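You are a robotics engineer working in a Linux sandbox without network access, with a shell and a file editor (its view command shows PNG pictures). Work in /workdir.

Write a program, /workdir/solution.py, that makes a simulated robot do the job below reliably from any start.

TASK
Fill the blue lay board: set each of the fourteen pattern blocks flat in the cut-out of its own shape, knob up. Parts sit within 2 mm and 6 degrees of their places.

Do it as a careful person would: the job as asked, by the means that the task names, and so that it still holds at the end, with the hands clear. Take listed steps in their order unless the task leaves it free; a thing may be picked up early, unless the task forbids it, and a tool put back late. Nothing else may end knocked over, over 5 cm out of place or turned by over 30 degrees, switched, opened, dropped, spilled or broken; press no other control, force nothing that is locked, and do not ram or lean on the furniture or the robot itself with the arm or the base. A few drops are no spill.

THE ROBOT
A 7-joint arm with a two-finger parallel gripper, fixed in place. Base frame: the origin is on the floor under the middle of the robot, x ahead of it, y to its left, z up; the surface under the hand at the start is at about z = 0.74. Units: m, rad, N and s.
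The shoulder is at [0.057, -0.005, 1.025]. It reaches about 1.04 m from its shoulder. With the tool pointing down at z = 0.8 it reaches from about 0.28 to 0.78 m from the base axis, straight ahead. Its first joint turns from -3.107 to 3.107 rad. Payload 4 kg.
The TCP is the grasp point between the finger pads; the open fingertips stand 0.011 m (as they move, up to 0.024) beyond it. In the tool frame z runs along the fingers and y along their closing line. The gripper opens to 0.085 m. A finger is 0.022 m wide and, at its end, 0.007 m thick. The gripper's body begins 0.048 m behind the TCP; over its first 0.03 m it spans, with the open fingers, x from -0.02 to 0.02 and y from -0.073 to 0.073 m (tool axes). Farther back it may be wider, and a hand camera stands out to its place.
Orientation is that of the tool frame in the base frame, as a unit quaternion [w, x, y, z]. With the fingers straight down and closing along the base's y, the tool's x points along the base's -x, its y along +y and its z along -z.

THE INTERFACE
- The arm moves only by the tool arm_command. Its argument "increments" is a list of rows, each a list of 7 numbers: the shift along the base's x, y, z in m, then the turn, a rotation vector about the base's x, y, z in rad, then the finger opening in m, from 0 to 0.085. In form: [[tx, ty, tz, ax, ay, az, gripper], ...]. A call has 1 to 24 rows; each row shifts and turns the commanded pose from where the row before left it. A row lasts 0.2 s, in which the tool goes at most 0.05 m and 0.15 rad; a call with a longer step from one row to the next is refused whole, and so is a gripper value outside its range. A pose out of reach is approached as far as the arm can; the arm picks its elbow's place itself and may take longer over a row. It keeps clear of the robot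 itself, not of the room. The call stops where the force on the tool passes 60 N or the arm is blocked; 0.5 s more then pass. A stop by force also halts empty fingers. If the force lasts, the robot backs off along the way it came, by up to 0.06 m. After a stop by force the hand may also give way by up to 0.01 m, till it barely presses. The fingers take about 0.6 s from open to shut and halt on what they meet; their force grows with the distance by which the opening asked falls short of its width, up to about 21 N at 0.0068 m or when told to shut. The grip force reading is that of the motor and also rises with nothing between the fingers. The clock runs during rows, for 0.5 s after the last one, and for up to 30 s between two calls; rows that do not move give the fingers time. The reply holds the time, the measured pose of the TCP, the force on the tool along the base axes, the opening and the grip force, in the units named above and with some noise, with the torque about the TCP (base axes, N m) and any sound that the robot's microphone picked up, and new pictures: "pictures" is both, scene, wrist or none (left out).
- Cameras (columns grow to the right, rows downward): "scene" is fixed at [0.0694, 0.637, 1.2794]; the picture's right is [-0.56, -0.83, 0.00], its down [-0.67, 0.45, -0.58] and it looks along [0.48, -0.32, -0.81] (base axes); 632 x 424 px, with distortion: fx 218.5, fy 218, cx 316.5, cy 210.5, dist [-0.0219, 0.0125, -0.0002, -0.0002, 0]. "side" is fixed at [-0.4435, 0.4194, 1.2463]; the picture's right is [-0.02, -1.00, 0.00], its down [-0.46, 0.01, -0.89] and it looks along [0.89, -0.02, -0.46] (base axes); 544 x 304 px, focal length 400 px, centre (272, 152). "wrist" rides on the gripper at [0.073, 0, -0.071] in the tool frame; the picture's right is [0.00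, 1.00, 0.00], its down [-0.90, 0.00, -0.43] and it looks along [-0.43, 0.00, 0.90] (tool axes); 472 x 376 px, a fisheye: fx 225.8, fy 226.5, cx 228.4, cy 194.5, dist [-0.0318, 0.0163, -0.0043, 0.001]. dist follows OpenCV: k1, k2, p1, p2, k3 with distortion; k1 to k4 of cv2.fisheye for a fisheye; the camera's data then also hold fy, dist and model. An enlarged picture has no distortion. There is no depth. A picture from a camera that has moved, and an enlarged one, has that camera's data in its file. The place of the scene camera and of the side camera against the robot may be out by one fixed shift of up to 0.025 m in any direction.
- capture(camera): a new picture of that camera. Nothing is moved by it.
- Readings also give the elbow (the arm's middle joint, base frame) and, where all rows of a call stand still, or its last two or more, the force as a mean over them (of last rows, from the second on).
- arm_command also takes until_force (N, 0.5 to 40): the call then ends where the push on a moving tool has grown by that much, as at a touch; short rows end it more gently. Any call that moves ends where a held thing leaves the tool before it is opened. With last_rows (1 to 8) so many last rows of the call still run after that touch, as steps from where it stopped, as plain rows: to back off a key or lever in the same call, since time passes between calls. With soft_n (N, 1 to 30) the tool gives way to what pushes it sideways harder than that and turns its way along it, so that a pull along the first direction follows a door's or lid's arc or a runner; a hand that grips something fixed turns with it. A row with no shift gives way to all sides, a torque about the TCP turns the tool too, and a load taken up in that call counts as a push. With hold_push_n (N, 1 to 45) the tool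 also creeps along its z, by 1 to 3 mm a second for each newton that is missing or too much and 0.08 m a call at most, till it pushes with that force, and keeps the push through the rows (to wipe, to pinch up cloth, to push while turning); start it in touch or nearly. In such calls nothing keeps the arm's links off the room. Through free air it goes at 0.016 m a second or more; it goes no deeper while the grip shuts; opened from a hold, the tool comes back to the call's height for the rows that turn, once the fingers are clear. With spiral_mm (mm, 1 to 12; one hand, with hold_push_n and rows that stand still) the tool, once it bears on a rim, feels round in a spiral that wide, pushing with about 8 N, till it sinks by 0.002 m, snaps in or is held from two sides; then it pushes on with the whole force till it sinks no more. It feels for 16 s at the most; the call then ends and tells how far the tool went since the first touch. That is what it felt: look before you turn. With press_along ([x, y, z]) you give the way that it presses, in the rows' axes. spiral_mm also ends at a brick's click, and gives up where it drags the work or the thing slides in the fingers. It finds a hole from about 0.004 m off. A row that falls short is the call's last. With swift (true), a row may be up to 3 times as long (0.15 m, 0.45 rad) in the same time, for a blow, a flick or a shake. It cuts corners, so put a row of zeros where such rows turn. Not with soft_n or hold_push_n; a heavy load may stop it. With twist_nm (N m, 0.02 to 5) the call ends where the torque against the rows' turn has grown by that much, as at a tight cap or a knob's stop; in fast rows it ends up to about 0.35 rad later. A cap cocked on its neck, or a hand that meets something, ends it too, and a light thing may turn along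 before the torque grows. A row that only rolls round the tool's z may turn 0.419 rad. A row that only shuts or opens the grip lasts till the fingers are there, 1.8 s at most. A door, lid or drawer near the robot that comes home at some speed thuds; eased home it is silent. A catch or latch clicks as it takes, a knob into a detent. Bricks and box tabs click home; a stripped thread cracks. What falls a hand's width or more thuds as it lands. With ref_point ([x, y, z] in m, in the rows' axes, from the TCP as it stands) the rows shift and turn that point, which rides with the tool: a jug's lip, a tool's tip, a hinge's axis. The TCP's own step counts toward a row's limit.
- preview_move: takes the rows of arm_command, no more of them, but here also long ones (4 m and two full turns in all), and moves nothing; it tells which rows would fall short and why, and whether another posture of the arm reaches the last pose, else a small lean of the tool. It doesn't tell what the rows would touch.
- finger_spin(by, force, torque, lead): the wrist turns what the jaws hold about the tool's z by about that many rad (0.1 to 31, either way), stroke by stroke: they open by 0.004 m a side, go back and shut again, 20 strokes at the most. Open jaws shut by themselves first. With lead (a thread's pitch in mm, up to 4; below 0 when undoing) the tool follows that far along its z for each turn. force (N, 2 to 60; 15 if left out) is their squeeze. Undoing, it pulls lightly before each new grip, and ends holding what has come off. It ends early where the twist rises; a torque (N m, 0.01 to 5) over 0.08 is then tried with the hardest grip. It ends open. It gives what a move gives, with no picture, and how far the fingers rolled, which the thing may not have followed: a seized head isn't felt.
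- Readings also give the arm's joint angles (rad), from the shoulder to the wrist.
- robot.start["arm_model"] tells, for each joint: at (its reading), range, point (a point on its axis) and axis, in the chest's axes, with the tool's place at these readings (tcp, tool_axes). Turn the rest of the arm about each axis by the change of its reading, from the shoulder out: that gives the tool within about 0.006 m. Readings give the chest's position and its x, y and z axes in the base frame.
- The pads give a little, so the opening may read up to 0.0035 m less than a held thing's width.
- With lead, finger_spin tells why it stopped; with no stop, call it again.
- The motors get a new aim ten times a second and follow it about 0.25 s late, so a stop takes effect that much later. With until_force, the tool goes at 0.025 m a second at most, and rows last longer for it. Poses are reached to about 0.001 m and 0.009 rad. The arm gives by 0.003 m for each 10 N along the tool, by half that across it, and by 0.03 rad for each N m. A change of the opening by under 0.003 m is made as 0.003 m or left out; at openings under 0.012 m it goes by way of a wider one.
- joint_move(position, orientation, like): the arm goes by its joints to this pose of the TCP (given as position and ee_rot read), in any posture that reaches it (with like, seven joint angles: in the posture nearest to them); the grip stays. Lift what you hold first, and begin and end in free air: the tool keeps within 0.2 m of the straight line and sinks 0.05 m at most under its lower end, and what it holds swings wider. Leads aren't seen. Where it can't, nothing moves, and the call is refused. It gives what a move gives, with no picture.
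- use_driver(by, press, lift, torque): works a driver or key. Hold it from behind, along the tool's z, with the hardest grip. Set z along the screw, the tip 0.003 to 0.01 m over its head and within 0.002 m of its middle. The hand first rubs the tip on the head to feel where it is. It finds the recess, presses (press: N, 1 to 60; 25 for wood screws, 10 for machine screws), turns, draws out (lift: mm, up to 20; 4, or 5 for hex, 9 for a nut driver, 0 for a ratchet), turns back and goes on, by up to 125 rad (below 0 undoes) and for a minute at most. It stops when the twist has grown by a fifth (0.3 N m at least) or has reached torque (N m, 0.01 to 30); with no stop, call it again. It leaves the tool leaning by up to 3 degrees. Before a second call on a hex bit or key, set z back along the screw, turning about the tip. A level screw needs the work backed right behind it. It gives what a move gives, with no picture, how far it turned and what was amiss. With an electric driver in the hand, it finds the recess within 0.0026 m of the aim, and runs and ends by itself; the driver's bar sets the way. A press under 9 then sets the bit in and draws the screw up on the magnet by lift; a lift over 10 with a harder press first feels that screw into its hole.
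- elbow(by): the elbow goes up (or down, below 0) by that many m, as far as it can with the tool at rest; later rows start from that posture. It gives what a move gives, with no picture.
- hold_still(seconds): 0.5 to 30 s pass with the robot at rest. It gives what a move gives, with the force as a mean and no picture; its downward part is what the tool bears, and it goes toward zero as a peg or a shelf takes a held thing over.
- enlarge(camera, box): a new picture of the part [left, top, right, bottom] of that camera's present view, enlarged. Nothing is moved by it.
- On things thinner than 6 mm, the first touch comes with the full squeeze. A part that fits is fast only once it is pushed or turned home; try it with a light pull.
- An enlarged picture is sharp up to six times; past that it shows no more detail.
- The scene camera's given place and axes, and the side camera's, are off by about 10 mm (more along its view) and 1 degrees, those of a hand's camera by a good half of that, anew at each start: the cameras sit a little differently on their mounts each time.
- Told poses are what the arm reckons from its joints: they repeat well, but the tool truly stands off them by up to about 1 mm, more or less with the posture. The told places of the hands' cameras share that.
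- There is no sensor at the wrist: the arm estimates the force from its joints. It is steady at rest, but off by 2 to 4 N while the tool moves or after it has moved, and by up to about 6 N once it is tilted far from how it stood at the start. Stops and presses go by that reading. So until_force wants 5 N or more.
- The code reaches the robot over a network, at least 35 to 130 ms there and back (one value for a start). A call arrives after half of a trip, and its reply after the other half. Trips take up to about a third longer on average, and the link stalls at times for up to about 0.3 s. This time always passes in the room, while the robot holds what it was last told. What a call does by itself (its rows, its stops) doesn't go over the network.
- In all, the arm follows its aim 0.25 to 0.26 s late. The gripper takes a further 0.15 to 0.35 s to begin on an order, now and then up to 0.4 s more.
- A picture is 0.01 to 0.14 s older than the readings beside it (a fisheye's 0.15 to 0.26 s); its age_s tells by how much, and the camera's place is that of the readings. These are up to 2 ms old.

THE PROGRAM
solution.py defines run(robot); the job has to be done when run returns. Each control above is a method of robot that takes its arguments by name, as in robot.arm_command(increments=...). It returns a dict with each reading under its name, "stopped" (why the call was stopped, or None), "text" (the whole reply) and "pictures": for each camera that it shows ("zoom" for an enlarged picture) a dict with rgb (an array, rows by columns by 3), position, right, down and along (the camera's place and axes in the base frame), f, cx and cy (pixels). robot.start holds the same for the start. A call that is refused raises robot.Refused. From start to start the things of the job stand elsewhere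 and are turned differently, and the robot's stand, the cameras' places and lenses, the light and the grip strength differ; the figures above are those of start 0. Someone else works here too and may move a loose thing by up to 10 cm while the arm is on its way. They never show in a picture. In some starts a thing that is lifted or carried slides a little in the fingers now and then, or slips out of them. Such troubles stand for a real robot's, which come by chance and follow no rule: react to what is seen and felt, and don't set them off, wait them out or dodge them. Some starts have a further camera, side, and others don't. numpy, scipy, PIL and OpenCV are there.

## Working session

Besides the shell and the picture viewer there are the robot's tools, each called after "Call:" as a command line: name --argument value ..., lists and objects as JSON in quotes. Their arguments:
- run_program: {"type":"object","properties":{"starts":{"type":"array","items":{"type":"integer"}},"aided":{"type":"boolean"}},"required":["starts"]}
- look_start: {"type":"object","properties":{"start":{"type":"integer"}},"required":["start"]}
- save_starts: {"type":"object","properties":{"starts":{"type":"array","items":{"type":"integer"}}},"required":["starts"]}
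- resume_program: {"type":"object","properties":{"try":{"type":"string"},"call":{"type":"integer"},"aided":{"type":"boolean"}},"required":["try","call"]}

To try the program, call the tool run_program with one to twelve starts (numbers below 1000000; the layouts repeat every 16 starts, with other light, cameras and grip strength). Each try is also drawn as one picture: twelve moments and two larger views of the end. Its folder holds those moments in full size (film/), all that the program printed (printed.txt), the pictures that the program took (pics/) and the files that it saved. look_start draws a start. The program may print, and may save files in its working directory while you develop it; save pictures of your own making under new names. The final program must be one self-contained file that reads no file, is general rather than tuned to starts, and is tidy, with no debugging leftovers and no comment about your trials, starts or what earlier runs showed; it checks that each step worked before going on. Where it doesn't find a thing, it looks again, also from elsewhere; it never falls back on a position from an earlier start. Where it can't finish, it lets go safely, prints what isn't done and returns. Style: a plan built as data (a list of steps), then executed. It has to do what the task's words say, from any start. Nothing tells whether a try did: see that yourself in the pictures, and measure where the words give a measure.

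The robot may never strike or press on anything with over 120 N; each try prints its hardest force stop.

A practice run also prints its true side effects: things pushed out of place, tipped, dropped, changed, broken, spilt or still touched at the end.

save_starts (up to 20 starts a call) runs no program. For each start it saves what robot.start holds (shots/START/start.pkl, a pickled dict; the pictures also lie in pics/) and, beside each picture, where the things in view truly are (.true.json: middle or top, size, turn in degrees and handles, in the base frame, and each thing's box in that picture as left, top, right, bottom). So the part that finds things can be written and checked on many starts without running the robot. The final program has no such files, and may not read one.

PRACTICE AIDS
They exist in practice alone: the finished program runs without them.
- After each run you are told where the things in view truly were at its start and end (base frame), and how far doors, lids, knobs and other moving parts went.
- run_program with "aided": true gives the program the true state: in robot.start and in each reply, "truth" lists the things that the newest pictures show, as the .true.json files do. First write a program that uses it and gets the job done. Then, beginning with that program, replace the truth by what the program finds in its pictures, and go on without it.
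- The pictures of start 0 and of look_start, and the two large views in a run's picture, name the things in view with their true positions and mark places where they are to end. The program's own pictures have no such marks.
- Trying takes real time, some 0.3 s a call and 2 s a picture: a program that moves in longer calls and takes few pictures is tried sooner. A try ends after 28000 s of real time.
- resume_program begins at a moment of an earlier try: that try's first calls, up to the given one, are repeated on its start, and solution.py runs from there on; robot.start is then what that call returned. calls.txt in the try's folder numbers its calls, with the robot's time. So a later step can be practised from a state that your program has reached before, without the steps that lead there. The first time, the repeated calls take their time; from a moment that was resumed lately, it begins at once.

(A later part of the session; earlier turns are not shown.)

```bash
cd /workdir && cat src/e_block.py src/f_arm.py
```

```text
# ---------------------------------------------------------------- the blocks

# How far a block may be off a guess: three shifts and three turns.
LYING = np.array([0.004, 0.004, 0.001, 0.003, 0.003, 0.1])
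IN_HAND = np.array([0.003, 0.003, 0.002, 0.015, 0.015, 0.1])
ANYHOW = np.array([0.005, 0.005, 0.008, 0.15, 0.15, 0.1])


class Cutout:
    """A cut-out and the block that fits it; the block's frame lies on its top face."""

    def __init__(self, outline):
        self.rim, self.rim_normals = (part[::2] for part in outline.inset(0))
        shape = Outline(outline.points - outline.middle)
        self.seam, self.seam_normals = shape.inset(SEAM)
        self.edge = shape.inset(PLAY)[0]
        self.radius = np.linalg.norm(self.edge, axis=1).max()
        self.seat = flat(outline.middle, SEATED_Z)
        self.knob = None    # its foot, in the block's frame
        self.rest = None    # the block's pose once it is in
        self.failures = 0

    def misfit(self, pose, seat):
        """How far the block's edge is from its place at most, seen from above."""
        return np.linalg.norm(carry(np.linalg.inv(seat) @ pose, self.edge)[:, :2] - self.edge, axis=1).max()

    def proud(self, pose, seat):
        """How far the block's edge stands above its place at most."""
        return carry(np.linalg.inv(seat) @ pose, self.edge)[:, 2].max()

    def knob_slices(self, pose, margin=0.0):
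        """Circles that make up the knob of the block at a pose."""
        return [carry(pose, at_height(self.knob + ring(KNOB_RADIUS + margin), z))
                for z in np.linspace(0, KNOB_HEIGHT, 6)]

    def toppled_poses(self):
        """The ways the block lies on an edge and the tip of its knob, which points along x from over the origin."""
        corners = cv2.approxPolyDP(cv2.convexHull(self.edge.astype(np.float32)), 0.001, True)[:, 0]
        for dx, dy in np.roll(corners, -1, axis=0) - corners:
            on_edge = np.linalg.inv(flat(self.knob, 0, np.arctan2(-dx, dy)))
            depth = carry(on_edge, self.edge)[:, 0].max()
            for step in (-RECESS, 0, RECESS):   # edge or tip may lie in a cut-out
                dip = np.arctan2(depth - KNOB_RADIUS + step, KNOB_HEIGHT)
                if np.hypot(dx, dy) > 0.008 and dip < 1.0:
                    yield frame((0, 0, depth * np.cos(dip)), turn((0, np.pi / 2 + dip, 0))) @ on_edge

    def pattern(self, patch, yaw):
        """What the block, turned by yaw in the middle of a patch, looks like to `cues`."""
        inside = patch.draw(carry(flat((0, 0), 0, yaw), self.edge[::3])[:, :2])
        around = cv2.dilate(inside, np.ones((7, 7))) - inside
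        border = inside - cv2.erode(inside, np.ones((7, 7)))
        line = np.zeros_like(inside)
        columns, rows = np.round(carry(flat((0, 0), 0, yaw), self.seam)[:, :2] / patch.pitch).astype(int).T
        line[rows + patch.cells // 2, columns + patch.cells // 2] = 1
        return np.array([(inside / inside.sum() + border / border.sum() - around / around.sum()) / 4,
                         line / line.sum()])


@dataclass
class Block:
    """A block as seen: the cut-out of its shape, its pose and the share of its seam found."""
    cutout: Cutout
    pose: np.ndarray
    score: float

    @property
    def edge(self):
        return carry(self.pose, self.cutout.edge)


def cues(view):
    """Two images: pale wood (1, elsewhere -1, 0 if hidden), and nearness to a seam line."""
    smooth = cv2.GaussianBlur(view.rgb, (0, 0), 0.7)
    lineless = cv2.morphologyEx(smooth, cv2.MORPH_CLOSE, np.ones((5, 5)))
    wood = is_pale_wood(lineless)
    hidden = is_dark_wood(lineless) | (view.covered > 0)
    lines = np.clip((1 - smooth.sum(axis=-1) / (lineless.sum(axis=-1) + 1) - 0.03) / 0.05, 0, 1)
    lines *= cv2.erode((wood & ~hidden).astype(np.uint8), np.ones((3, 3)))
    lines = cv2.GaussianBlur(cv2.dilate(lines, np.ones((5, 5))), (0, 0), 2.0)
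    return np.dstack([np.where(wood, 1, np.where(hidden, 0, -1)), lines]).astype(np.float32)


def rough_poses(view, planes, cutouts, yaws, span):
    """Likely poses of blocks of these shapes on these planes, best first: (cut-out, pose).

    `span` limits how far from a plane's origin a block's middle may lie.
    """
    image = cues(view)
    patches = [Patch(plane, 160, 0.00125) for plane in planes]
    spectra = fft.rfft2([np.moveaxis(view.sample(image, patch.points), -1, 0) for patch in patches])
    grid = Patch(np.eye(4), 160, 0.00125)
    near = np.linalg.norm(grid.points, axis=-1) <= span
    matches = []
    for cutout in cutouts:
        for yaw in yaws:
            kernel = np.conj(fft.rfft2(fft.ifftshift(cutout.pattern(grid, yaw), axes=(1, 2))))
            scores = fft.irfft2((spectra * kernel).sum(axis=1))[:, near]
            for number in np.argsort(-scores.max(axis=1))[:3]:
                cell = scores[number].argmax()
                matches.append((scores[number, cell], cutout, planes[number] @ flat(grid.points[near][cell], 0, yaw)))
    taken = []
    for _, cutout, pose in sorted(matches, key=lambda match: -match[0]):
        edge = carry(pose, cutout.edge[::8])
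        if all(other is not cutout or np.abs(edge - there).max() > 0.008 for other, there in taken):
            taken.append((cutout, edge))
            yield cutout, pose


def fit_block(view, cutout, pose, slack, reaches=(0.003, 0.002, 0.001, 0.0005)):
    pose, seen = fit_curves(view, pose, [(cutout.seam, cutout.seam_normals, find_seam)], slack, reaches)
    hidden = 0
    if cutout.knob is not None:
        hidden = view.mask(cutout.knob_slices(pose))
    shown = view.sees(carry(pose, cutout.seam), hidden)
    return Block(cutout, pose, seen[shown].sum() / max(shown.sum(), 0.2 * len(seen)))


def match_block(view, planes, cutouts, slack, yaws=np.arange(72) * np.pi / 36, span=0.05):
    """The likeliest blocks near these planes, best first."""
    blocks = [fit_block(view, cutout, pose, slack, (0.003, 0.003, 0.002, 0.001, 0.0005))
              for cutout, pose in islice(rough_poses(view, planes, cutouts, yaws, span), 8)]
    return sorted(blocks, key=lambda block: -block.score)


def find_knob(view, block):
    """The foot of a block's knob in the block's frame, or None."""
    patch = Patch(block.pose, 400, 0.0004)
    dark = is_dark_wood(view.colours(patch.points)).astype(np.float32)
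    room = cv2.erode(patch.draw(block.cutout.edge), np.ones((21, 21))) > 0
    eye = carry(np.linalg.inv(block.pose), view.pose[:3, 3])
    knob, small = np.zeros(2), Patch(block.pose, 241, patch.pitch)
    for _ in range(3):
        stretch = eye[2] / (eye[2] - KNOB_HEIGHT)
        top = (knob + ring(KNOB_RADIUS) - eye[:2]) * stretch + eye[:2] - knob
        inside = small.draw(cv2.convexHull(np.vstack([ring(KNOB_RADIUS), top]).astype(np.float32))[:, 0])
        around = cv2.dilate(inside, np.ones((9, 9))) - inside
        scores = cv2.filter2D(dark, -1, inside / inside.sum() - 0.5 * around / around.sum())
        row, column = np.unravel_index(np.where(room, scores, -9).argmax(), scores.shape)
        knob = patch.local((column, row))
    return knob if scores[row, column] > 0.45 else None


def toppled_parts(patch, eye, cutout, pose):
    """Where a camera at `eye` sees a block at a pose: its sides and underside, its top and its knob."""
    def shadow(outline, height):
        points = carry(pose, at_height(outline, height))
        return eye[:2] + (points[:, :2] - eye[:2]) * eye[2] / (eye[2] - points[:, 2:])

    slices = [patch.draw(shadow(cutout.edge[::4], -depth)) for depth in np.linspace(0, THICKNESS, 7)]
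    ends = np.vstack([shadow(cutout.knob + ring(KNOB_RADIUS), height) for height in (0, KNOB_HEIGHT)])
    plate, knob = np.max(slices, axis=0), patch.draw(cv2.convexHull(ends.astype(np.float32))[:, 0])
    if (eye - pose[:3, 3]) @ pose[:3, 2] < 0:
        return plate, 0 * plate, knob * (1 - plate)
    return (plate - slices[0]) * (1 - knob), slices[0] * (1 - knob), knob


def find_toppled(view, place, ground, cutouts):
    """The block of one of these shapes that lies on an edge and the tip of its knob, or None."""
    patch, grid = Patch(flat(place, ground), 192, 0.001), Patch(np.eye(4), 192, 0.001)
    colours = cv2.GaussianBlur(view.colours(patch.points), (0, 0), 0.5)
    woods = np.array([is_tan_wood(colours), is_pale_wood(colours), is_dark_wood(colours)])
    likeness = np.array([(1, 0.2, 0.7), (0.7, 1, 0.4), (0, 0, 1), (1, 0.4, 1)])    # to sides, top, knob, any
    spectra = fft.rfft2((likeness[..., None, None] * woods).max(axis=1).astype(np.float32))
    eye = view.pose[:3, 3] - patch.pose[:3, 3]
    near = np.linalg.norm(grid.points, axis=-1) < 0.05
    matches = []
    for cutout in cutouts:
        for rest, yaw in product(cutout.toppled_poses(), np.arange(72) * np.pi / 36):
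            sides, top, knob = toppled_parts(grid, eye, cutout, flat((0, 0), 0, yaw) @ rest)
            whole = sides + top + knob
            around = cv2.dilate(whole, np.ones((7, 7))) - whole
            pattern = np.array([sides, top, 2 * knob, -0.7 * around]) / (whole.sum() + knob.sum())
            kernel = np.conj(fft.rfft2(fft.ifftshift(pattern, axes=(1, 2))))
            scores = fft.irfft2((spectra * kernel).sum(axis=0))[near]
            matches.append(Block(cutout, flat(patch.points[near][scores.argmax()], ground, yaw) @ rest, scores.max()))
    best = max(matches, key=lambda block: block.score, default=None)
    trace("toppled?", *(() if best is None else (round(float(best.score), 2), best.pose[:3, 3] * 1e3, np.degrees(np.arccos(best.pose[2, 2])), np.degrees(np.arctan2(best.pose[1, 2], best.pose[0, 2])))))
    return best if best and best.score > 0.6 else None


def find_loose(view, bench, board, seated):
    """Signs of blocks on the bench, but for the seated ones, given as (cut-out, pose).

    Returns (distance from the camera, place) for those seen whole and for those seen in part.
    """
    patch = Patch(flat(view.pose[:2, 3], LYING_Z + 0.004), 400, 0.0015)
    colours = view.colours(patch.points)
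    local = carry(np.linalg.inv(bench), patch.points)[..., :2]
    on_bench = np.all(np.abs(local) < BENCH_HALF + (-0.015, 0.005), axis=-1)
    shown = view.sample(1 - view.covered, patch.points) > 0
    corners = carry(board, rectangle(BOARD_HALF + 0.003))
    sides = view.mask(np.array([a, b, at_height(b[:2], BENCH_Z), at_height(a[:2], BENCH_Z)])
                      for a, b in zip(corners, np.roll(corners, 1, axis=0)))
    sides &= 1 - view.mask([carry(board, rectangle(BOARD_HALF - 0.003))])
    sides = cv2.dilate(sides, np.ones((3, 3)))
    tops = view.mask(carry(pose, 1.15 * cutout.edge) for cutout, pose in seated)
    knobs = view.mask(circle for cutout, pose in seated for circle in cutout.knob_slices(pose, 0.004))
    signs = np.zeros(on_bench.shape, np.uint8)
    for wood, known, width, longest in ((is_pale_wood(colours) | is_tan_wood(colours), tops, 3, 0.3),
                                        (is_dark_wood(colours), knobs, 6, 0.045)):
        found = wood & on_bench & shown & (view.sample(known | sides, patch.points) == 0)
        found = ndimage.binary_opening(found, np.ones((width, width)))
        _, labels, boxes, _ = cv2.connectedComponentsWithStats(found.astype(np.uint8))
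        likely = (boxes[:, 2:4].max(axis=1) * patch.pitch < longest) & (boxes[:, 4] * patch.pitch ** 2 > 1e-4)
        signs |= found & likely[labels]
    count, labels = cv2.connectedComponents(cv2.dilate(signs, np.ones((5, 5))))
    fringe = ~ndimage.binary_erosion(shown, iterations=2)
    whole, part = [], []
    for label in range(1, count):
        place = patch.points[(labels == label) & (signs > 0)][:, :2].mean(axis=0)
        if abs(carry(np.linalg.inv(bench), at_height(place, BOARD_Z))[1]) < BENCH_HALF[1] - 0.008:
            sightings = part if fringe[labels == label].any() else whole
            sightings.append((np.linalg.norm(place - view.pose[:2, 3]), place))
    return whole, part


# ---------------------------------------------------------------- the arm

class Trouble(Exception):
    """A step did not work out."""


DOWN = np.diag([-1.0, 1.0, -1.0])   # the tool pointing down, camera towards -x
FINGERTIP = 0.024                   # beyond the TCP, on a knob
FINGER_HALF_WIDTH = 0.011
EMPTY = 0.004                       # shut further than this, the fingers hold nothing
WRIST = 0.310                       # behind the TCP
ARM_REACH = 0.712                   # from shoulder to wrist, elbow still a little bent
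INNER_REACH = 0.285                 # of the wrist from the base's axis
WALL_GAP = 0.012
CLEAR_Z = SEATED_Z + KNOB_HEIGHT + 0.012    # fingertips and load stay above this on their way
FINGER = [(FINGERTIP, 0.007), (0.015, 0.007), (0.013, 0.012),   # z and thickness there
          (-0.018, 0.014), (-0.026, 0.032), (-0.045, 0.045)]
HAND = np.array([                   # balls that cover the hand: x, y, z and radius, tool frame
    [0, 0.016, 0.012, 0.015], [0, -0.016, 0.012, 0.015],
    [0, 0.030, -0.025, 0.018], [0, -0.030, -0.025, 0.018],
    [0, 0.054, -0.060, 0.020], [0, -0.054, -0.060, 0.020],
    [0, 0, -0.120, 0.043], [0, 0, -0.200, 0.046], [0, 0, -WRIST, 0.075],
    [-0.042, 0.008, -0.115, 0.022], [-0.042, -0.008, -0.115, 0.022],
    [0.060, 0.025, -0.150, 0.026], [0.060, -0.025, -0.150, 0.026],
    [0.087, 0, -0.092, 0.027]])


def finger_slices(opening):
    """Cross-sections of the two fingers, four corners each, in the tool frame."""
    return np.array([[at_height(rectangle((0.010, thickness / 2)) + (0, side * (opening + thickness) / 2), z)
                      for z, thickness in FINGER] for side in (1, -1)])


def tool_pose(position, yaw, lean=0.0):
    """The tool looking along `yaw`, its wrist leant forward about the closing line."""
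    return frame(position, turn((0, 0, yaw)) @ turn((0, lean, 0)) @ DOWN)


def to_posture(pose):
    """Position, lean about the base's x and y, and yaw."""
    lean = np.cross((0, 0, -1), pose[:3, 2]) / np.sinc(tilt(pose) / np.pi)
    return np.r_[pose[:3, 3], lean[:2], heading(turn(-lean) @ pose[:3, :3] @ DOWN)]


def to_pose(posture):
    return frame(posture[:3], turn((*posture[3:5], 0)) @ turn((0, 0, posture[5])) @ DOWN)


class Arm:
    """Motion that keeps off the wall, and the hand camera."""

    def __init__(self, robot):
        self.robot = robot
        self.note(robot.start)
        self.lens = View(robot.start["pictures"]["wrist"])
        self.bracket = np.linalg.inv(self.pose) @ self.lens.told
        self.mount, self.tint = np.eye(4), None
        self.shoulder = np.add(robot.start["chest position"], robot.start["arm_model"]["point"][1])
        self.opening = min(self.width, 0.085)
        self.bench = None
        self.load = np.zeros((0, 3))    # outline of the held block, tool frame

    def note(self, reply):
        w, x, y, z = reply["ee_rot"]
        self.pose = frame(reply["position"], Rotation.from_quat((x, y, z, w)).as_matrix())
        self.width, self.joints = reply["opening"], reply["joint angles"]
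        return reply

    @property
    def roll(self):
        return self.joints[6]

    @property
    def twisted(self):
        """Whether shoulder, elbow or wrist stands flipped, so that the joints soon meet their stops."""
        return self.joints[1] < 0 or abs(self.joints[2]) > 2.0 or self.joints[5] < 0

    def wall_excess(self, pose):
        """How much too close to the wall the hand or its load would be."""
        if self.bench is None:
            return -np.inf
        local = np.linalg.inv(self.bench) @ pose
        far = np.r_[carry(local, HAND[:, :3])[:, 1] + HAND[:, 3], carry(local, self.load)[:, 1]]
        return far.max() - (BENCH_HALF[1] - WALL_GAP)

    def reach_excess(self, pose):
        return np.linalg.norm(carry(pose, (0, 0, -WRIST)) - self.shoulder) - ARM_REACH

    def inner_excess(self, pose):
        return INNER_REACH - np.linalg.norm(carry(pose, (0, 0, -WRIST))[:2])

    def excess(self, pose):
        return max(self.wall_excess(pose), self.reach_excess(pose), self.inner_excess(pose))

    def allows(self, pose):
        lowest = (carry(pose, HAND[4:, :3])[:, 2] - HAND[4:, 3]).min()
        return self.excess(pose) <= 0 and lowest > CLEAR_Z - 0.005

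    def aloft(self, pose):
        """The pose raised, where needed, until fingertips and load clear all knobs."""
        points = np.vstack([finger_slices(self.opening)[:, 0].reshape(-1, 3) + (0, 0, 0.006), self.load])
        return raised(pose, max(CLEAR_Z - carry(pose, points)[:, 2].min(), 0))

    def within_bounds(self, pose):
        """The pose shifted sideways until it is in reach and clear of the wall."""
        pose = pose.copy()
        for _ in range(6):
            outward = (pose[:3, 3] - self.shoulder)[:2]
            way = max(self.inner_excess(pose) + 0.02, 0) - max(self.reach_excess(pose), 0)
            pose[:2, 3] += way * outward / np.linalg.norm(outward)
            if self.wall_excess(pose) > 0:
                pose[:2, 3] -= self.wall_excess(pose) * self.bench[:2, 1]
        return pose

    def swing(self, start, end):
        """How far the arm turns about its base between two positions."""
        (x0, y0), (x1, y1) = start[:2] - self.shoulder[:2], end[:2] - self.shoulder[:2]
        return wrap(np.arctan2(y1, x1) - np.arctan2(y0, x0))

    def roll_at(self, pose):
        """Roughly the last joint's angle at a pose."""
        here, there = to_posture(self.pose), to_posture(pose)
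        return wrap(self.roll + there[5] - here[5] - self.swing(here, there))

    def routes(self, start, roll, poses):
        """Ways through the poses, as postures: the wrist may turn either way round."""
        if not poses:
            yield [start]
            return
        end = to_posture(poses[0])
        short = wrap(end[5] - start[5])
        after = roll + short - self.swing(start, end)
        for lap in sorted((0, -2 * np.pi, 2 * np.pi), key=lambda lap: abs(after + lap) + 0.05 * abs(lap)):
            if abs(after + lap) < 4.0:
                posture = np.r_[end[:5], start[5] + short + lap]
                for rest in self.routes(posture, after + lap, poses[1:]):
                    yield [start] + rest

    def rows(self, start, end, shift=0.04, angle=0.12):
        """Rows from one posture to another, bowing away from the wall where needed."""
        postures = np.linspace(start, end, 121)
        excess = np.array([self.wall_excess(to_pose(posture)) for posture in postures])
        if excess.max() > 0:
            allowed = np.linspace(max(excess[0], 0), max(excess[-1], 0), len(postures))
            postures[:, :2] -= np.outer(np.maximum(excess - allowed, 0), self.bench[:2, 1])
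        steps = np.diff(postures, axis=0)
        effort = np.r_[0, np.cumsum(np.maximum(np.linalg.norm(steps[:, :3], axis=1) / shift,
                                               np.linalg.norm(steps[:, 3:], axis=1) / angle) + 1e-6)]
        marks = np.linspace(0, effort[-1], int(np.ceil(effort[-1])) + 1)
        poses = [to_pose(np.array([np.interp(mark, effort, part) for part in postures.T])) for mark in marks]
        return [[*(b[:3, 3] - a[:3, 3]).tolist(),
                 *Rotation.from_matrix(b[:3, :3] @ a[:3, :3].T).as_rotvec().tolist(), self.opening]
                for a, b in zip(poses, poses[1:])]

    def route(self, poses):
        """A way through the poses that the arm can go, or None."""
        for route in self.routes(to_posture(self.pose), self.roll, poses):
            rows = [row for a, b in zip(route, route[1:]) for row in self.rows(a, b, 0.3, 0.9)]
            try:
                if "would fall short" not in self.robot.preview_move(increments=rows):
                    return route
            except self.robot.Refused:
                continue
        return None

    def first_reachable(self, options):
        """The first of several series of poses that the arm can go through, or None."""
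        return next((poses for poses in islice(options, 30) if self.route(poses)), None)

    def send(self, rows, **options):
        """Run rows; returns why they were stopped, if they were."""
        for first in range(0, len(rows), 24):
            reply = self.note(self.robot.arm_command(increments=rows[first:first + 24], **options))
            if len(self.load) and self.width < EMPTY:
                raise Trouble("a block slipped out of the fingers")
            if reply["stopped"]:
                return reply["stopped"]
        return None

    def rest(self, count=2):
        return [[0.0] * 6 + [self.opening]] * count

    def shift(self, pose, pace=0.04, **options):
        """A short straight move; returns why it was stopped, if it was."""
        start, end = to_posture(self.pose), to_posture(pose)
        end[5] = start[5] + wrap(end[5] - start[5])
        return self.send(self.rows(start, end, pace) + self.rest(), **options)

    def travel(self, pose):
        """A move through free air."""
        route = self.route([pose])
        if route is None:
            raise Trouble("the arm finds no way to its next pose")
        stopped = self.send(self.rows(*route) + self.rest())
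        if stopped or np.linalg.norm(self.pose[:3, 3] - pose[:3, 3]) > 0.008:
            raise Trouble(f"the arm did not arrive ({stopped})")

    def rise(self):
        pose = self.aloft(self.pose)
        if pose[2, 3] > self.pose[2, 3] + 0.002 and self.shift(pose, pace=0.02):
            raise Trouble("the hand was stopped on its way up")

    def untwist(self):
        """Draw a twisted arm in, well off bench and wall, and give it its plain posture there."""
        if not self.twisted:
            return
        bearing = self.swing(self.shoulder + (1, 0, 0), self.pose[:3, 3])
        home = self.shoulder + (0.38 * np.cos(bearing), 0.38 * np.sin(bearing), 0.03)
        self.rise()
        self.shift(tool_pose(home, to_posture(self.pose)[5]))
        if self.pose[2, 3] < home[2] - 0.1:
            raise Trouble("there is no room to change the arm's posture")
        roll = float(np.clip(self.roll, -2.0, 2.0))
        x, y, z, w = Rotation.from_matrix(tool_pose(home, bearing + roll - np.pi)[:3, :3]).as_quat().tolist()
        self.note(self.robot.joint_move(position=home.tolist(), orientation=[w, x, y, z],
                                        like=[float(bearing), 0.2, 0.0, 1.65, 0.0, 1.3, roll]))
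        trace("untwist", self.joints)
        if self.twisted:
            raise Trouble("the arm did not take its plain posture")

    def grip(self, opening):
        self.opening = opening
        self.send(self.rest(4))

    def camera(self, pose):
        return pose @ self.bracket @ self.mount

    def view(self, picture):
        view = View(picture, self.mount, self.tint)
        for finger in carry(self.pose, finger_slices(self.width)):
            for pair in zip(finger, finger[1:]):
                pixels = np.round(view.project(np.vstack(pair))).astype(np.int32)
                cv2.fillPoly(view.covered, [cv2.convexHull(pixels)], 1)
        return view

    def picture(self):
        return self.view(self.robot.capture(camera="wrist")["pictures"]["wrist"])

    def close_up(self, points):
        """An enlarged, undistorted picture that just holds the given points."""
        lens, camera = self.lens, self.camera(self.pose)
        rays = carry(np.linalg.inv(camera), points)
        rays = rays[:, :2] / np.maximum(rays[:, 2:], 0.02)
        wanted = np.array([rays.min(axis=0), rays.max(axis=0)])
        pixels = lens.project(points, camera)
        box = np.array([pixels.min(axis=0), pixels.max(axis=0)])
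        matrix = np.array([[lens.focal[0], 0, lens.centre[0]], [0, lens.focal[1], lens.centre[1]], [0, 0, 1]])
        for _ in range(12):     # the picture is cut round the box's undistorted outline
            box = np.clip(box, [[0, 0], [20, 20]], [lens.size - 20, lens.size])
            box[1] = np.maximum(box[1], box[0] + 20)
            grid = np.stack(np.meshgrid(*np.linspace(box[0], box[1], 5).T), axis=-1).reshape(1, -1, 2)
            got = cv2.fisheye.undistortPoints(grid, matrix, np.array(lens.dist))[0]
            asked = box.copy()
            box += 0.6 * lens.focal * (np.arctan(wanted) - np.arctan([got.min(axis=0), got.max(axis=0)]))
        asked = np.clip(asked + [[-3], [4]], 0, lens.size)
        reply = self.robot.enlarge(camera="wrist", box=asked.astype(int).ravel().tolist())
        return self.view(reply["pictures"]["zoom"])
```

```bash
cd /workdir && sed -n 1,330p src/g_job.py
```

```text
# ---------------------------------------------------------------- the job

LOOK_Z = 0.855          # TCP height for a close look
SURVEY_Z = 0.930        # and for one over the bench
OPEN = 0.085
APPROACH_OPENING = 0.028
RELEASE_OPENING = 0.022
HOVER = 0.002           # of a block's underside over the board, for lining up
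TOUCH = 8.0             # N
MAX_FAILURES = 10       # with one block
YAWS = np.arange(24) * np.pi / 12
LEANS = np.radians([0, -10, 10, -15, 15, -20, 20, -25, 25, -30, 30, 35, 40, 45])
BOARD_SLACK = np.array([0.0015, 0.0015, 0.0007, 0.003, 0.003, 0.006])
FLUSH = np.array([0.002, 0.002, 0.0001, 0.001, 0.001, 0.05])


def trace(*words):
    pass


def touching_pose(point, depth, yaw, lean):
    """The tool, its axis through a point, with a corner of its fingertips `depth` below that point."""
    reach = (depth - FINGER_HALF_WIDTH * abs(np.sin(lean))) / np.cos(lean)
    return tool_pose(point, yaw, lean) @ frame((0, 0, reach - FINGERTIP))


def grasp_pose(block, yaw, lean):
    """The tool on the knob, the fingertips just clear of the block's top."""
    return block.pose @ touching_pose((*block.cutout.knob, 0.013), 0.0105, yaw - heading(block.pose), lean)


def backed_off(block, pose, distance):
    """A pose shifted along the block's knob."""
    return frame(distance * block.pose[:3, 2]) @ pose


def righting_grasps(block, ground):
    """Grasps of a toppled block, by its knob or else by its upper edge.

    Each comes with the tool's pose for setting the block down at the origin.
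    """
    axis = block.pose[:3, 2]
    facing = np.arctan2(-axis[1], -axis[0])
    tip = carry(block.pose, (*block.cutout.knob, KNOB_HEIGHT))
    for lean in np.radians([-15, -21, 0]):
        back = tool_pose(tip, facing, lean)[:3, 0]
        free = ((tip - block.edge) @ back).min() - 0.003    # so much of the knob shows beside the plate
        if free > 0.007:
            point = tip + (FINGER_HALF_WIDTH - free) * back
            yield touching_pose(point, point[2] - ground, facing, lean), touching_pose((0, 0, 0), 0, 0, np.radians(50))
    heights = block.edge[:, 2]
    ridge = block.edge[heights > heights.max() - 0.003].mean(axis=0) - THICKNESS / 2 * axis
    standing = tool_pose((0, 0, 0), 0, np.radians(35)) @ frame((0, 0, -np.ptp(heights) / np.linalg.norm(axis[:2])))
    for lean, roll in product(np.radians([-30, -15]), (np.pi / 2, -np.pi / 2)):
        pinch = frame((0, 0, 0.009 - FINGERTIP), turn((0, 0, roll)))
        yield tool_pose(ridge, facing, lean) @ pinch, standing @ pinch


def askew_planes(place):
    """Planes in which a block may lie that rests on an edge or on other blocks."""
    tilts = np.vstack([(0, 0), ring(0.21, 6), ring(0.42, 12), ring(0.63, 16)])
    return [frame((*place, LYING_Z + height), turn((*lean, 0)))
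            for height in np.arange(0.004, 0.045, 0.008) for lean in tilts]


class Job:
    """What is known of the scene, and the steps that plans are made of."""

    def __init__(self, robot):
        self.robot, self.arm = robot, Arm(robot)
        self.cutouts, self.tiles = [], []
        self.board = None           # the board's frame when it was read
        self.moved = np.eye(4)      # how it has moved since
        self.nearby = np.eye(4)     # the same, as last seen round the cut-out at hand
        self.litter = []            # places of loose things on the bench
        self.spots = []             # those of them that are still to be visited
        self.hints = []             # places where a block was left or lost
        self.balked = []            # grasps in which the fingers met something
        self.toppled = None         # the place of a block that lies on its side
        self.block = None           # the block being dealt with
        self.grasp = None           # how it is to be taken
        self.hold = None            # its pose in the tool frame while it is held
        self.searches = 0           # since the last block was found
        self.inspected = False

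    @property
    def missing(self):
        return [cutout for cutout in self.cutouts if cutout.rest is None]

    @property
    def filled(self):
        return [cutout for cutout in self.cutouts if cutout.rest is not None]

    @property
    def wanted(self):
        return [cutout for cutout in self.missing if cutout.failures < MAX_FAILURES]

    @property
    def holding(self):
        return len(self.arm.load) > 0 and self.arm.width > EMPTY

    def on_board(self, place, margin=0.0):
        local = carry(np.linalg.inv(self.moved @ self.board), at_height(place[:2], BOARD_Z))
        return np.all(np.abs(local[:2]) < BOARD_HALF + margin)

    # ----- looking

    def look_at(self, points, z):
        """Take the camera, with the TCP at height z, to where it sees the points well."""
        arm, middle = self.arm, points.mean(axis=0)
        options = []
        for yaw in YAWS:
            pose = tool_pose((*middle[:2], z), yaw)
            camera = arm.camera(pose)
            ahead = 0.15 * (camera[2, 3] - middle[2]) * np.array([np.cos(yaw), np.sin(yaw)])
            pose[:2, 3] += middle[:2] - ahead - camera[:2, 3]
            pose = arm.within_bounds(pose)
            camera = arm.camera(pose)
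            pixels = arm.lens.project(points, camera)
            hidden = ~arm.lens.shows(pixels, 5) | (pixels[:, 1] > arm.lens.centre[1] + 45)
            roll = arm.roll_at(pose)
            cost = 3 * hidden.mean() + 6 * np.linalg.norm(camera[:2, 3] - middle[:2]) \
                + 0.1 * abs(roll - arm.roll) + max(abs(roll) - 2.3, 0)
            options.append((cost, [pose]))
        poses = arm.first_reachable(by_cost(options))
        if poses is None:
            raise Trouble("a place is out of the camera's reach")
        arm.rise()
        arm.travel(poses[0])

    def find_board(self):
        """Find the board, and with it the bench and the wall, in any camera."""
        arm = self.arm
        self.searches += 1
        if arm.bench is None:
            arm.bench = next((bench for bench in map(spot_board, self.wide_views()) if bench is not None), None)
        if arm.bench is None:
            raise Trouble("the board is nowhere to be seen")

    def wide_views(self):
        """The first pictures, then new ones with the arm swung round its base."""
        pictures = self.robot.start["pictures"]
        yield from (View(pictures[camera]) for camera in ("wrist", "scene", "side") if camera in pictures)
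        arm = self.arm
        for bearing in np.radians([0, 45, 90, -45, -90]):
            arm.travel(tool_pose((0.42 * np.cos(bearing), 0.42 * np.sin(bearing), 1.05), bearing))
            yield arm.picture()
            yield View(self.robot.capture(camera="scene")["pictures"]["scene"])

    def stations(self):
        """Tool poses that show the whole board from several sides."""
        arm = self.arm
        facing = heading(arm.bench) + np.pi / 2 + 0.2 * (self.searches - 1)
        poses = []
        for quarter, place in ((0, (0, -0.045, 0.27)), (1, (0.06, 0.05, 0.31)), (2, (0.05, 0.045, 0.27)),
                               (3, (-0.06, -0.07, 0.31)), (2, (-0.07, 0, 0.30))):
            pose = tool_pose((0, 0, 0), facing + quarter * np.pi / 2)
            pose[:3, 3] = carry(arm.bench, place) - arm.camera(pose)[:3, 3]
            pose = arm.within_bounds(pose)
            roll = arm.roll_at(pose)
            pose[:3, :3] = turn((0, 0, np.clip(roll, -2.6, 2.6) - roll)) @ pose[:3, :3]
            poses.append(arm.within_bounds(pose))
        return sorted(poses, key=lambda pose: abs(arm.roll_at(pose) - np.sign(arm.roll) * np.pi))

    def read_board(self):
        """Trace the cut-outs, and learn from them how the hand camera is mounted."""
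        arm, board = self.arm, self.arm.bench
        views, overview, details = [], None, []
        for pose in self.stations():
            if not arm.route([pose]):
                continue
            arm.travel(pose)
            if not views:
                seen = spot_board(arm.picture())
                board = board if seen is None else seen
            view = arm.close_up(carry(board, rectangle(BOARD_HALF + 0.005)))
            outlines = find_cutouts(view)
            trace("overview", len(outlines))
            if len(outlines) >= 8:
                views.append(view)
            if len(outlines) == BLOCK_COUNT and overview is None:
                overview = view
                details = [arm.close_up(at_height(outline.points + 0.008 * outline.normals, BOARD_Z))
                           for outline in outlines]
        if len(views) < 3 or overview is None:
            raise Trouble("the board could not be read")
        mount, error = calibrate(views)
        trace("mount", mount[:3, 3] * 1e3, Rotation.from_matrix(mount[:3, :3]).as_rotvec() * 1e3, error)
        for view in details:
            view.pose = view.told @ np.linalg.inv(overview.told) @ overview.pose
        outlines = [sharpen(outline, details) for outline in find_cutouts(overview)]
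        if error > 0.5 or len(outlines) != BLOCK_COUNT:
            raise Trouble("the views of the board disagree")
        seen = spot_board(overview)
        self.board = board if seen is None else seen
        trace("bench", self.board[:2, 3], heading(self.board), arm.bench[:2, 3], heading(arm.bench))
        if np.abs(carry(np.linalg.inv(arm.bench) @ self.board, rectangle(BOARD_HALF))[:, :2]
                  - rectangle(BOARD_HALF)).max() < 0.06:
            arm.bench = self.board
        arm.mount, arm.tint, self.searches = mount, np.median([view.tint for view in views], axis=0), 0
        self.cutouts, self.tiles = [Cutout(outline) for outline in outlines], tiles(outlines)

    def follow_board(self):
        """Look whether the board still lies where it did, and follow it if not."""
        arm, corners = self.arm, carry(self.board, rectangle(BOARD_HALF))
        arm.opening = OPEN
        self.look_at(carry(self.moved, corners), SURVEY_Z + 0.03)
        seen = spot_board(arm.picture())
        if seen is None:
            return
        moved = seen @ np.linalg.inv(self.board)
        trace("follow", moved[:2, 3], np.abs(carry(moved, corners) - carry(self.moved, corners)).max())
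        if np.abs(carry(moved, corners) - carry(self.moved, corners)).max() > 0.003:
            self.nearby = moved
            self.fit_board(arm.close_up(carry(moved, corners)), [], (0.005, 0.003, 0.001), 4 * BOARD_SLACK)
            board = self.nearby @ self.board
            self.moved = flat(board[:2, 3], BOARD_Z, heading(board)) @ np.linalg.inv(self.board)

    def survey(self):
        """Look over the whole bench for loose blocks, each time from other places."""
        arm = self.arm
        self.searches += 1
        arm.opening = OPEN
        side = np.sign(carry(np.linalg.inv(arm.bench), arm.pose[:3, 3])[0]) or 1
        seated = [(cutout, self.moved @ cutout.rest) for cutout in self.filled]
        whole, part = [], []
        for along in side * np.linspace(0.42, -0.42, 4 + min(self.searches, 4)):
            self.look_at(carry(arm.bench, rectangle((0.1, 0.2)) + (along, 0)), SURVEY_Z)
            rim = Outline(rectangle((0.18, BENCH_HALF[1])) + (along, 0), 0.04).points
            view = arm.close_up(carry(raised(arm.bench, LYING_Z - BOARD_Z), rim))
            more_whole, more_part = find_loose(view, arm.bench, self.moved @ self.board, seated)
            whole, part = whole + more_whole, part + more_part
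        self.litter = spread_out(by_cost(part), 0.065, kept=spread_out(by_cost(whole), 0.04))
        facing = heading(arm.bench) + np.pi / 2
        self.spots = sorted(spread_out(self.litter + self.hints, 0.03), key=lambda spot: (
            not self.on_board(spot, 0.01), not arm.allows(tool_pose((*spot, LYING_Z + FINGERTIP), facing))))
        self.hints = []
        trace("spots", len(self.spots), np.round(self.spots, 3).tolist())

    def identify(self, spot):
        """Find shape, pose and knob of the block at a spot."""
        arm, self.block = self.arm, None
        self.spots = [other for other in self.spots if other is not spot]
        far = arm.reach_excess(tool_pose((*spot, LOOK_Z), 0)) > 0.03
        arm.opening = OPEN if far else APPROACH_OPENING
        level = BOARD_Z + THICKNESS if self.on_board(spot) else LYING_Z
        points = at_height(spot + ring(0.075), level)
        self.look_at(points, LOOK_Z)
        view = arm.close_up(points)
        view.allow_for_shade()
        for cutout in self.filled:
            seam = np.round(view.project(carry(self.moved @ cutout.rest, cutout.seam))).astype(np.int32)
            cv2.polylines(view.covered, [seam], True, 1, 7)
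        block = self.loose_block(view, [flat(spot, level)], ANYHOW if self.on_board(spot, 0.02) else LYING)
        if block is None or block.score < 0.85:
            block = self.loose_block(view, askew_planes(spot) + [flat(spot, level)], ANYHOW)
        trace("identify", spot, *(() if block is None else (self.cutouts.index(block.cutout), round(block.score, 2), block.pose[:3, 3], round(np.degrees(tilt(block.pose)), 1))))
        if block is None or block.score < 0.7:
            block = self.toppled_block(view, spot)
            self.toppled = None if block is None else carry(block.pose, block.cutout.knob)[:2]
            raise Trouble("no block where one was expected" if block is None else "a block lies on its side")
        knob = find_knob(view, block)
        if knob is None:
            raise Trouble("a block shows no knob")
        self.block, block.cutout.knob, self.searches = block, knob, 0

    def loose_block(self, view, planes, slack):
        """The best match of a wanted shape that is not a block in its cut-out."""
        for block in match_block(view, planes, self.wanted, slack):
            if all(np.linalg.norm((self.moved @ cutout.rest - block.pose)[:3, 3]) > 0.005 for cutout in self.filled):
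                return block
        return None

    def toppled_block(self, view, place):
        """A block of a shape that has had a mishap and now lies on its side near a place, or None."""
        knobs = view.mask(circle for cutout in self.filled for circle in cutout.knob_slices(self.moved @ cutout.rest))
        view.rgb[knobs > 0] = 0
        ground = BOARD_Z - RECESS / 2 if self.on_board(place) else BENCH_Z
        shapes = [cutout for cutout in self.cutouts if 0 < cutout.failures < MAX_FAILURES]
        return find_toppled(view, place, ground, shapes)

    def fit_board(self, view, blocks, reaches=(0.003, 0.001, 0.0005), slack=BOARD_SLACK):
        """Bring `nearby` up to date from empty rims and from the blocks that are in."""
        edges = [block.edge for block in blocks]
        over_blocks = view.mask(edges + [edge - (0, 0, THICKNESS) for edge in edges])
        over_rims = over_blocks | view.mask(carry(self.nearby @ cutout.rest, cutout.edge) for cutout in self.filled)
        curves = []
        for cutout in self.cutouts:
            if cutout.rest is None:
                points, normals = at_height(cutout.rim, BOARD_Z), cutout.rim_normals
                hidden, finder = over_rims, find_rim
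            else:
                points, normals = carry(cutout.rest, cutout.seam[::2]), cutout.seam_normals[::2] @ cutout.rest[:2, :2].T
                hidden, finder = over_blocks, find_seam
            free = view.sees(carry(self.nearby, points), hidden)
            if free.sum() >= 8:
                curves.append((points[free], normals[free], finder))
        if sum(len(points) for points, _, _ in curves) < 40:
            trace("  board hidden")
            return
        origin = frame(np.vstack([points for points, _, _ in curves]).mean(axis=0))
        curves = [(points - origin[:3, 3], normals, finder) for points, normals, finder in curves]
        pose, seen = fit_curves(view, self.nearby @ origin, curves, slack, reaches)
        trace("  board", int(seen.sum()), len(seen), (pose[:3, 3] - origin[:3, 3]) * 1e3, Rotation.from_matrix(pose[:3, :3]).as_rotvec() * 1e3)
        if seen.sum() > max(30, 0.35 * len(seen)):
            self.nearby = pose @ np.linalg.inv(origin)
        elif len(seen) > 120:
            raise Trouble("the board is not where it was")

    # ----- taking a block

    def awkwardness(self, pose):
        """A cost for open fingers that come near the board or a knob, and for a wrist near its stop."""
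        knobs = [carry(self.moved @ cutout.rest, (*cutout.knob, KNOB_HEIGHT)) for cutout in self.filled]
        knobs = carry(np.linalg.inv(pose), np.reshape(knobs, (-1, 3)))
        on_knob = np.all(np.c_[np.abs(knobs[:, :2]), knobs[:, 2]] < (0.019, 0.036, FINGERTIP + 0.003), axis=1).any()
        tips = carry(pose, finger_slices(APPROACH_OPENING + 0.008)[:, 0].reshape(-1, 3))
        on_board = any(tip[2] < BOARD_Z + 0.001 and self.on_board(tip, 0.002) for tip in tips)
        balked = sum(np.linalg.norm(pose[:3, 3] - other[:3, 3]) < 0.01 and abs(pose[:3, 1] @ other[:3, 1]) > 0.85
                     for other in self.balked)
        return 5 * on_knob + 5 * on_board + 2 * balked + 3 * max(abs(self.arm.roll_at(pose)) - 2.2, 0)

    def ways_to_seat(self):
        """Grasps along the knob, best first, each with the poses that lead to the cut-out."""
        arm, block = self.arm, self.block
        options = []
        for yaw in YAWS:
            grasp = grasp_pose(block, yaw, 0.0)
```

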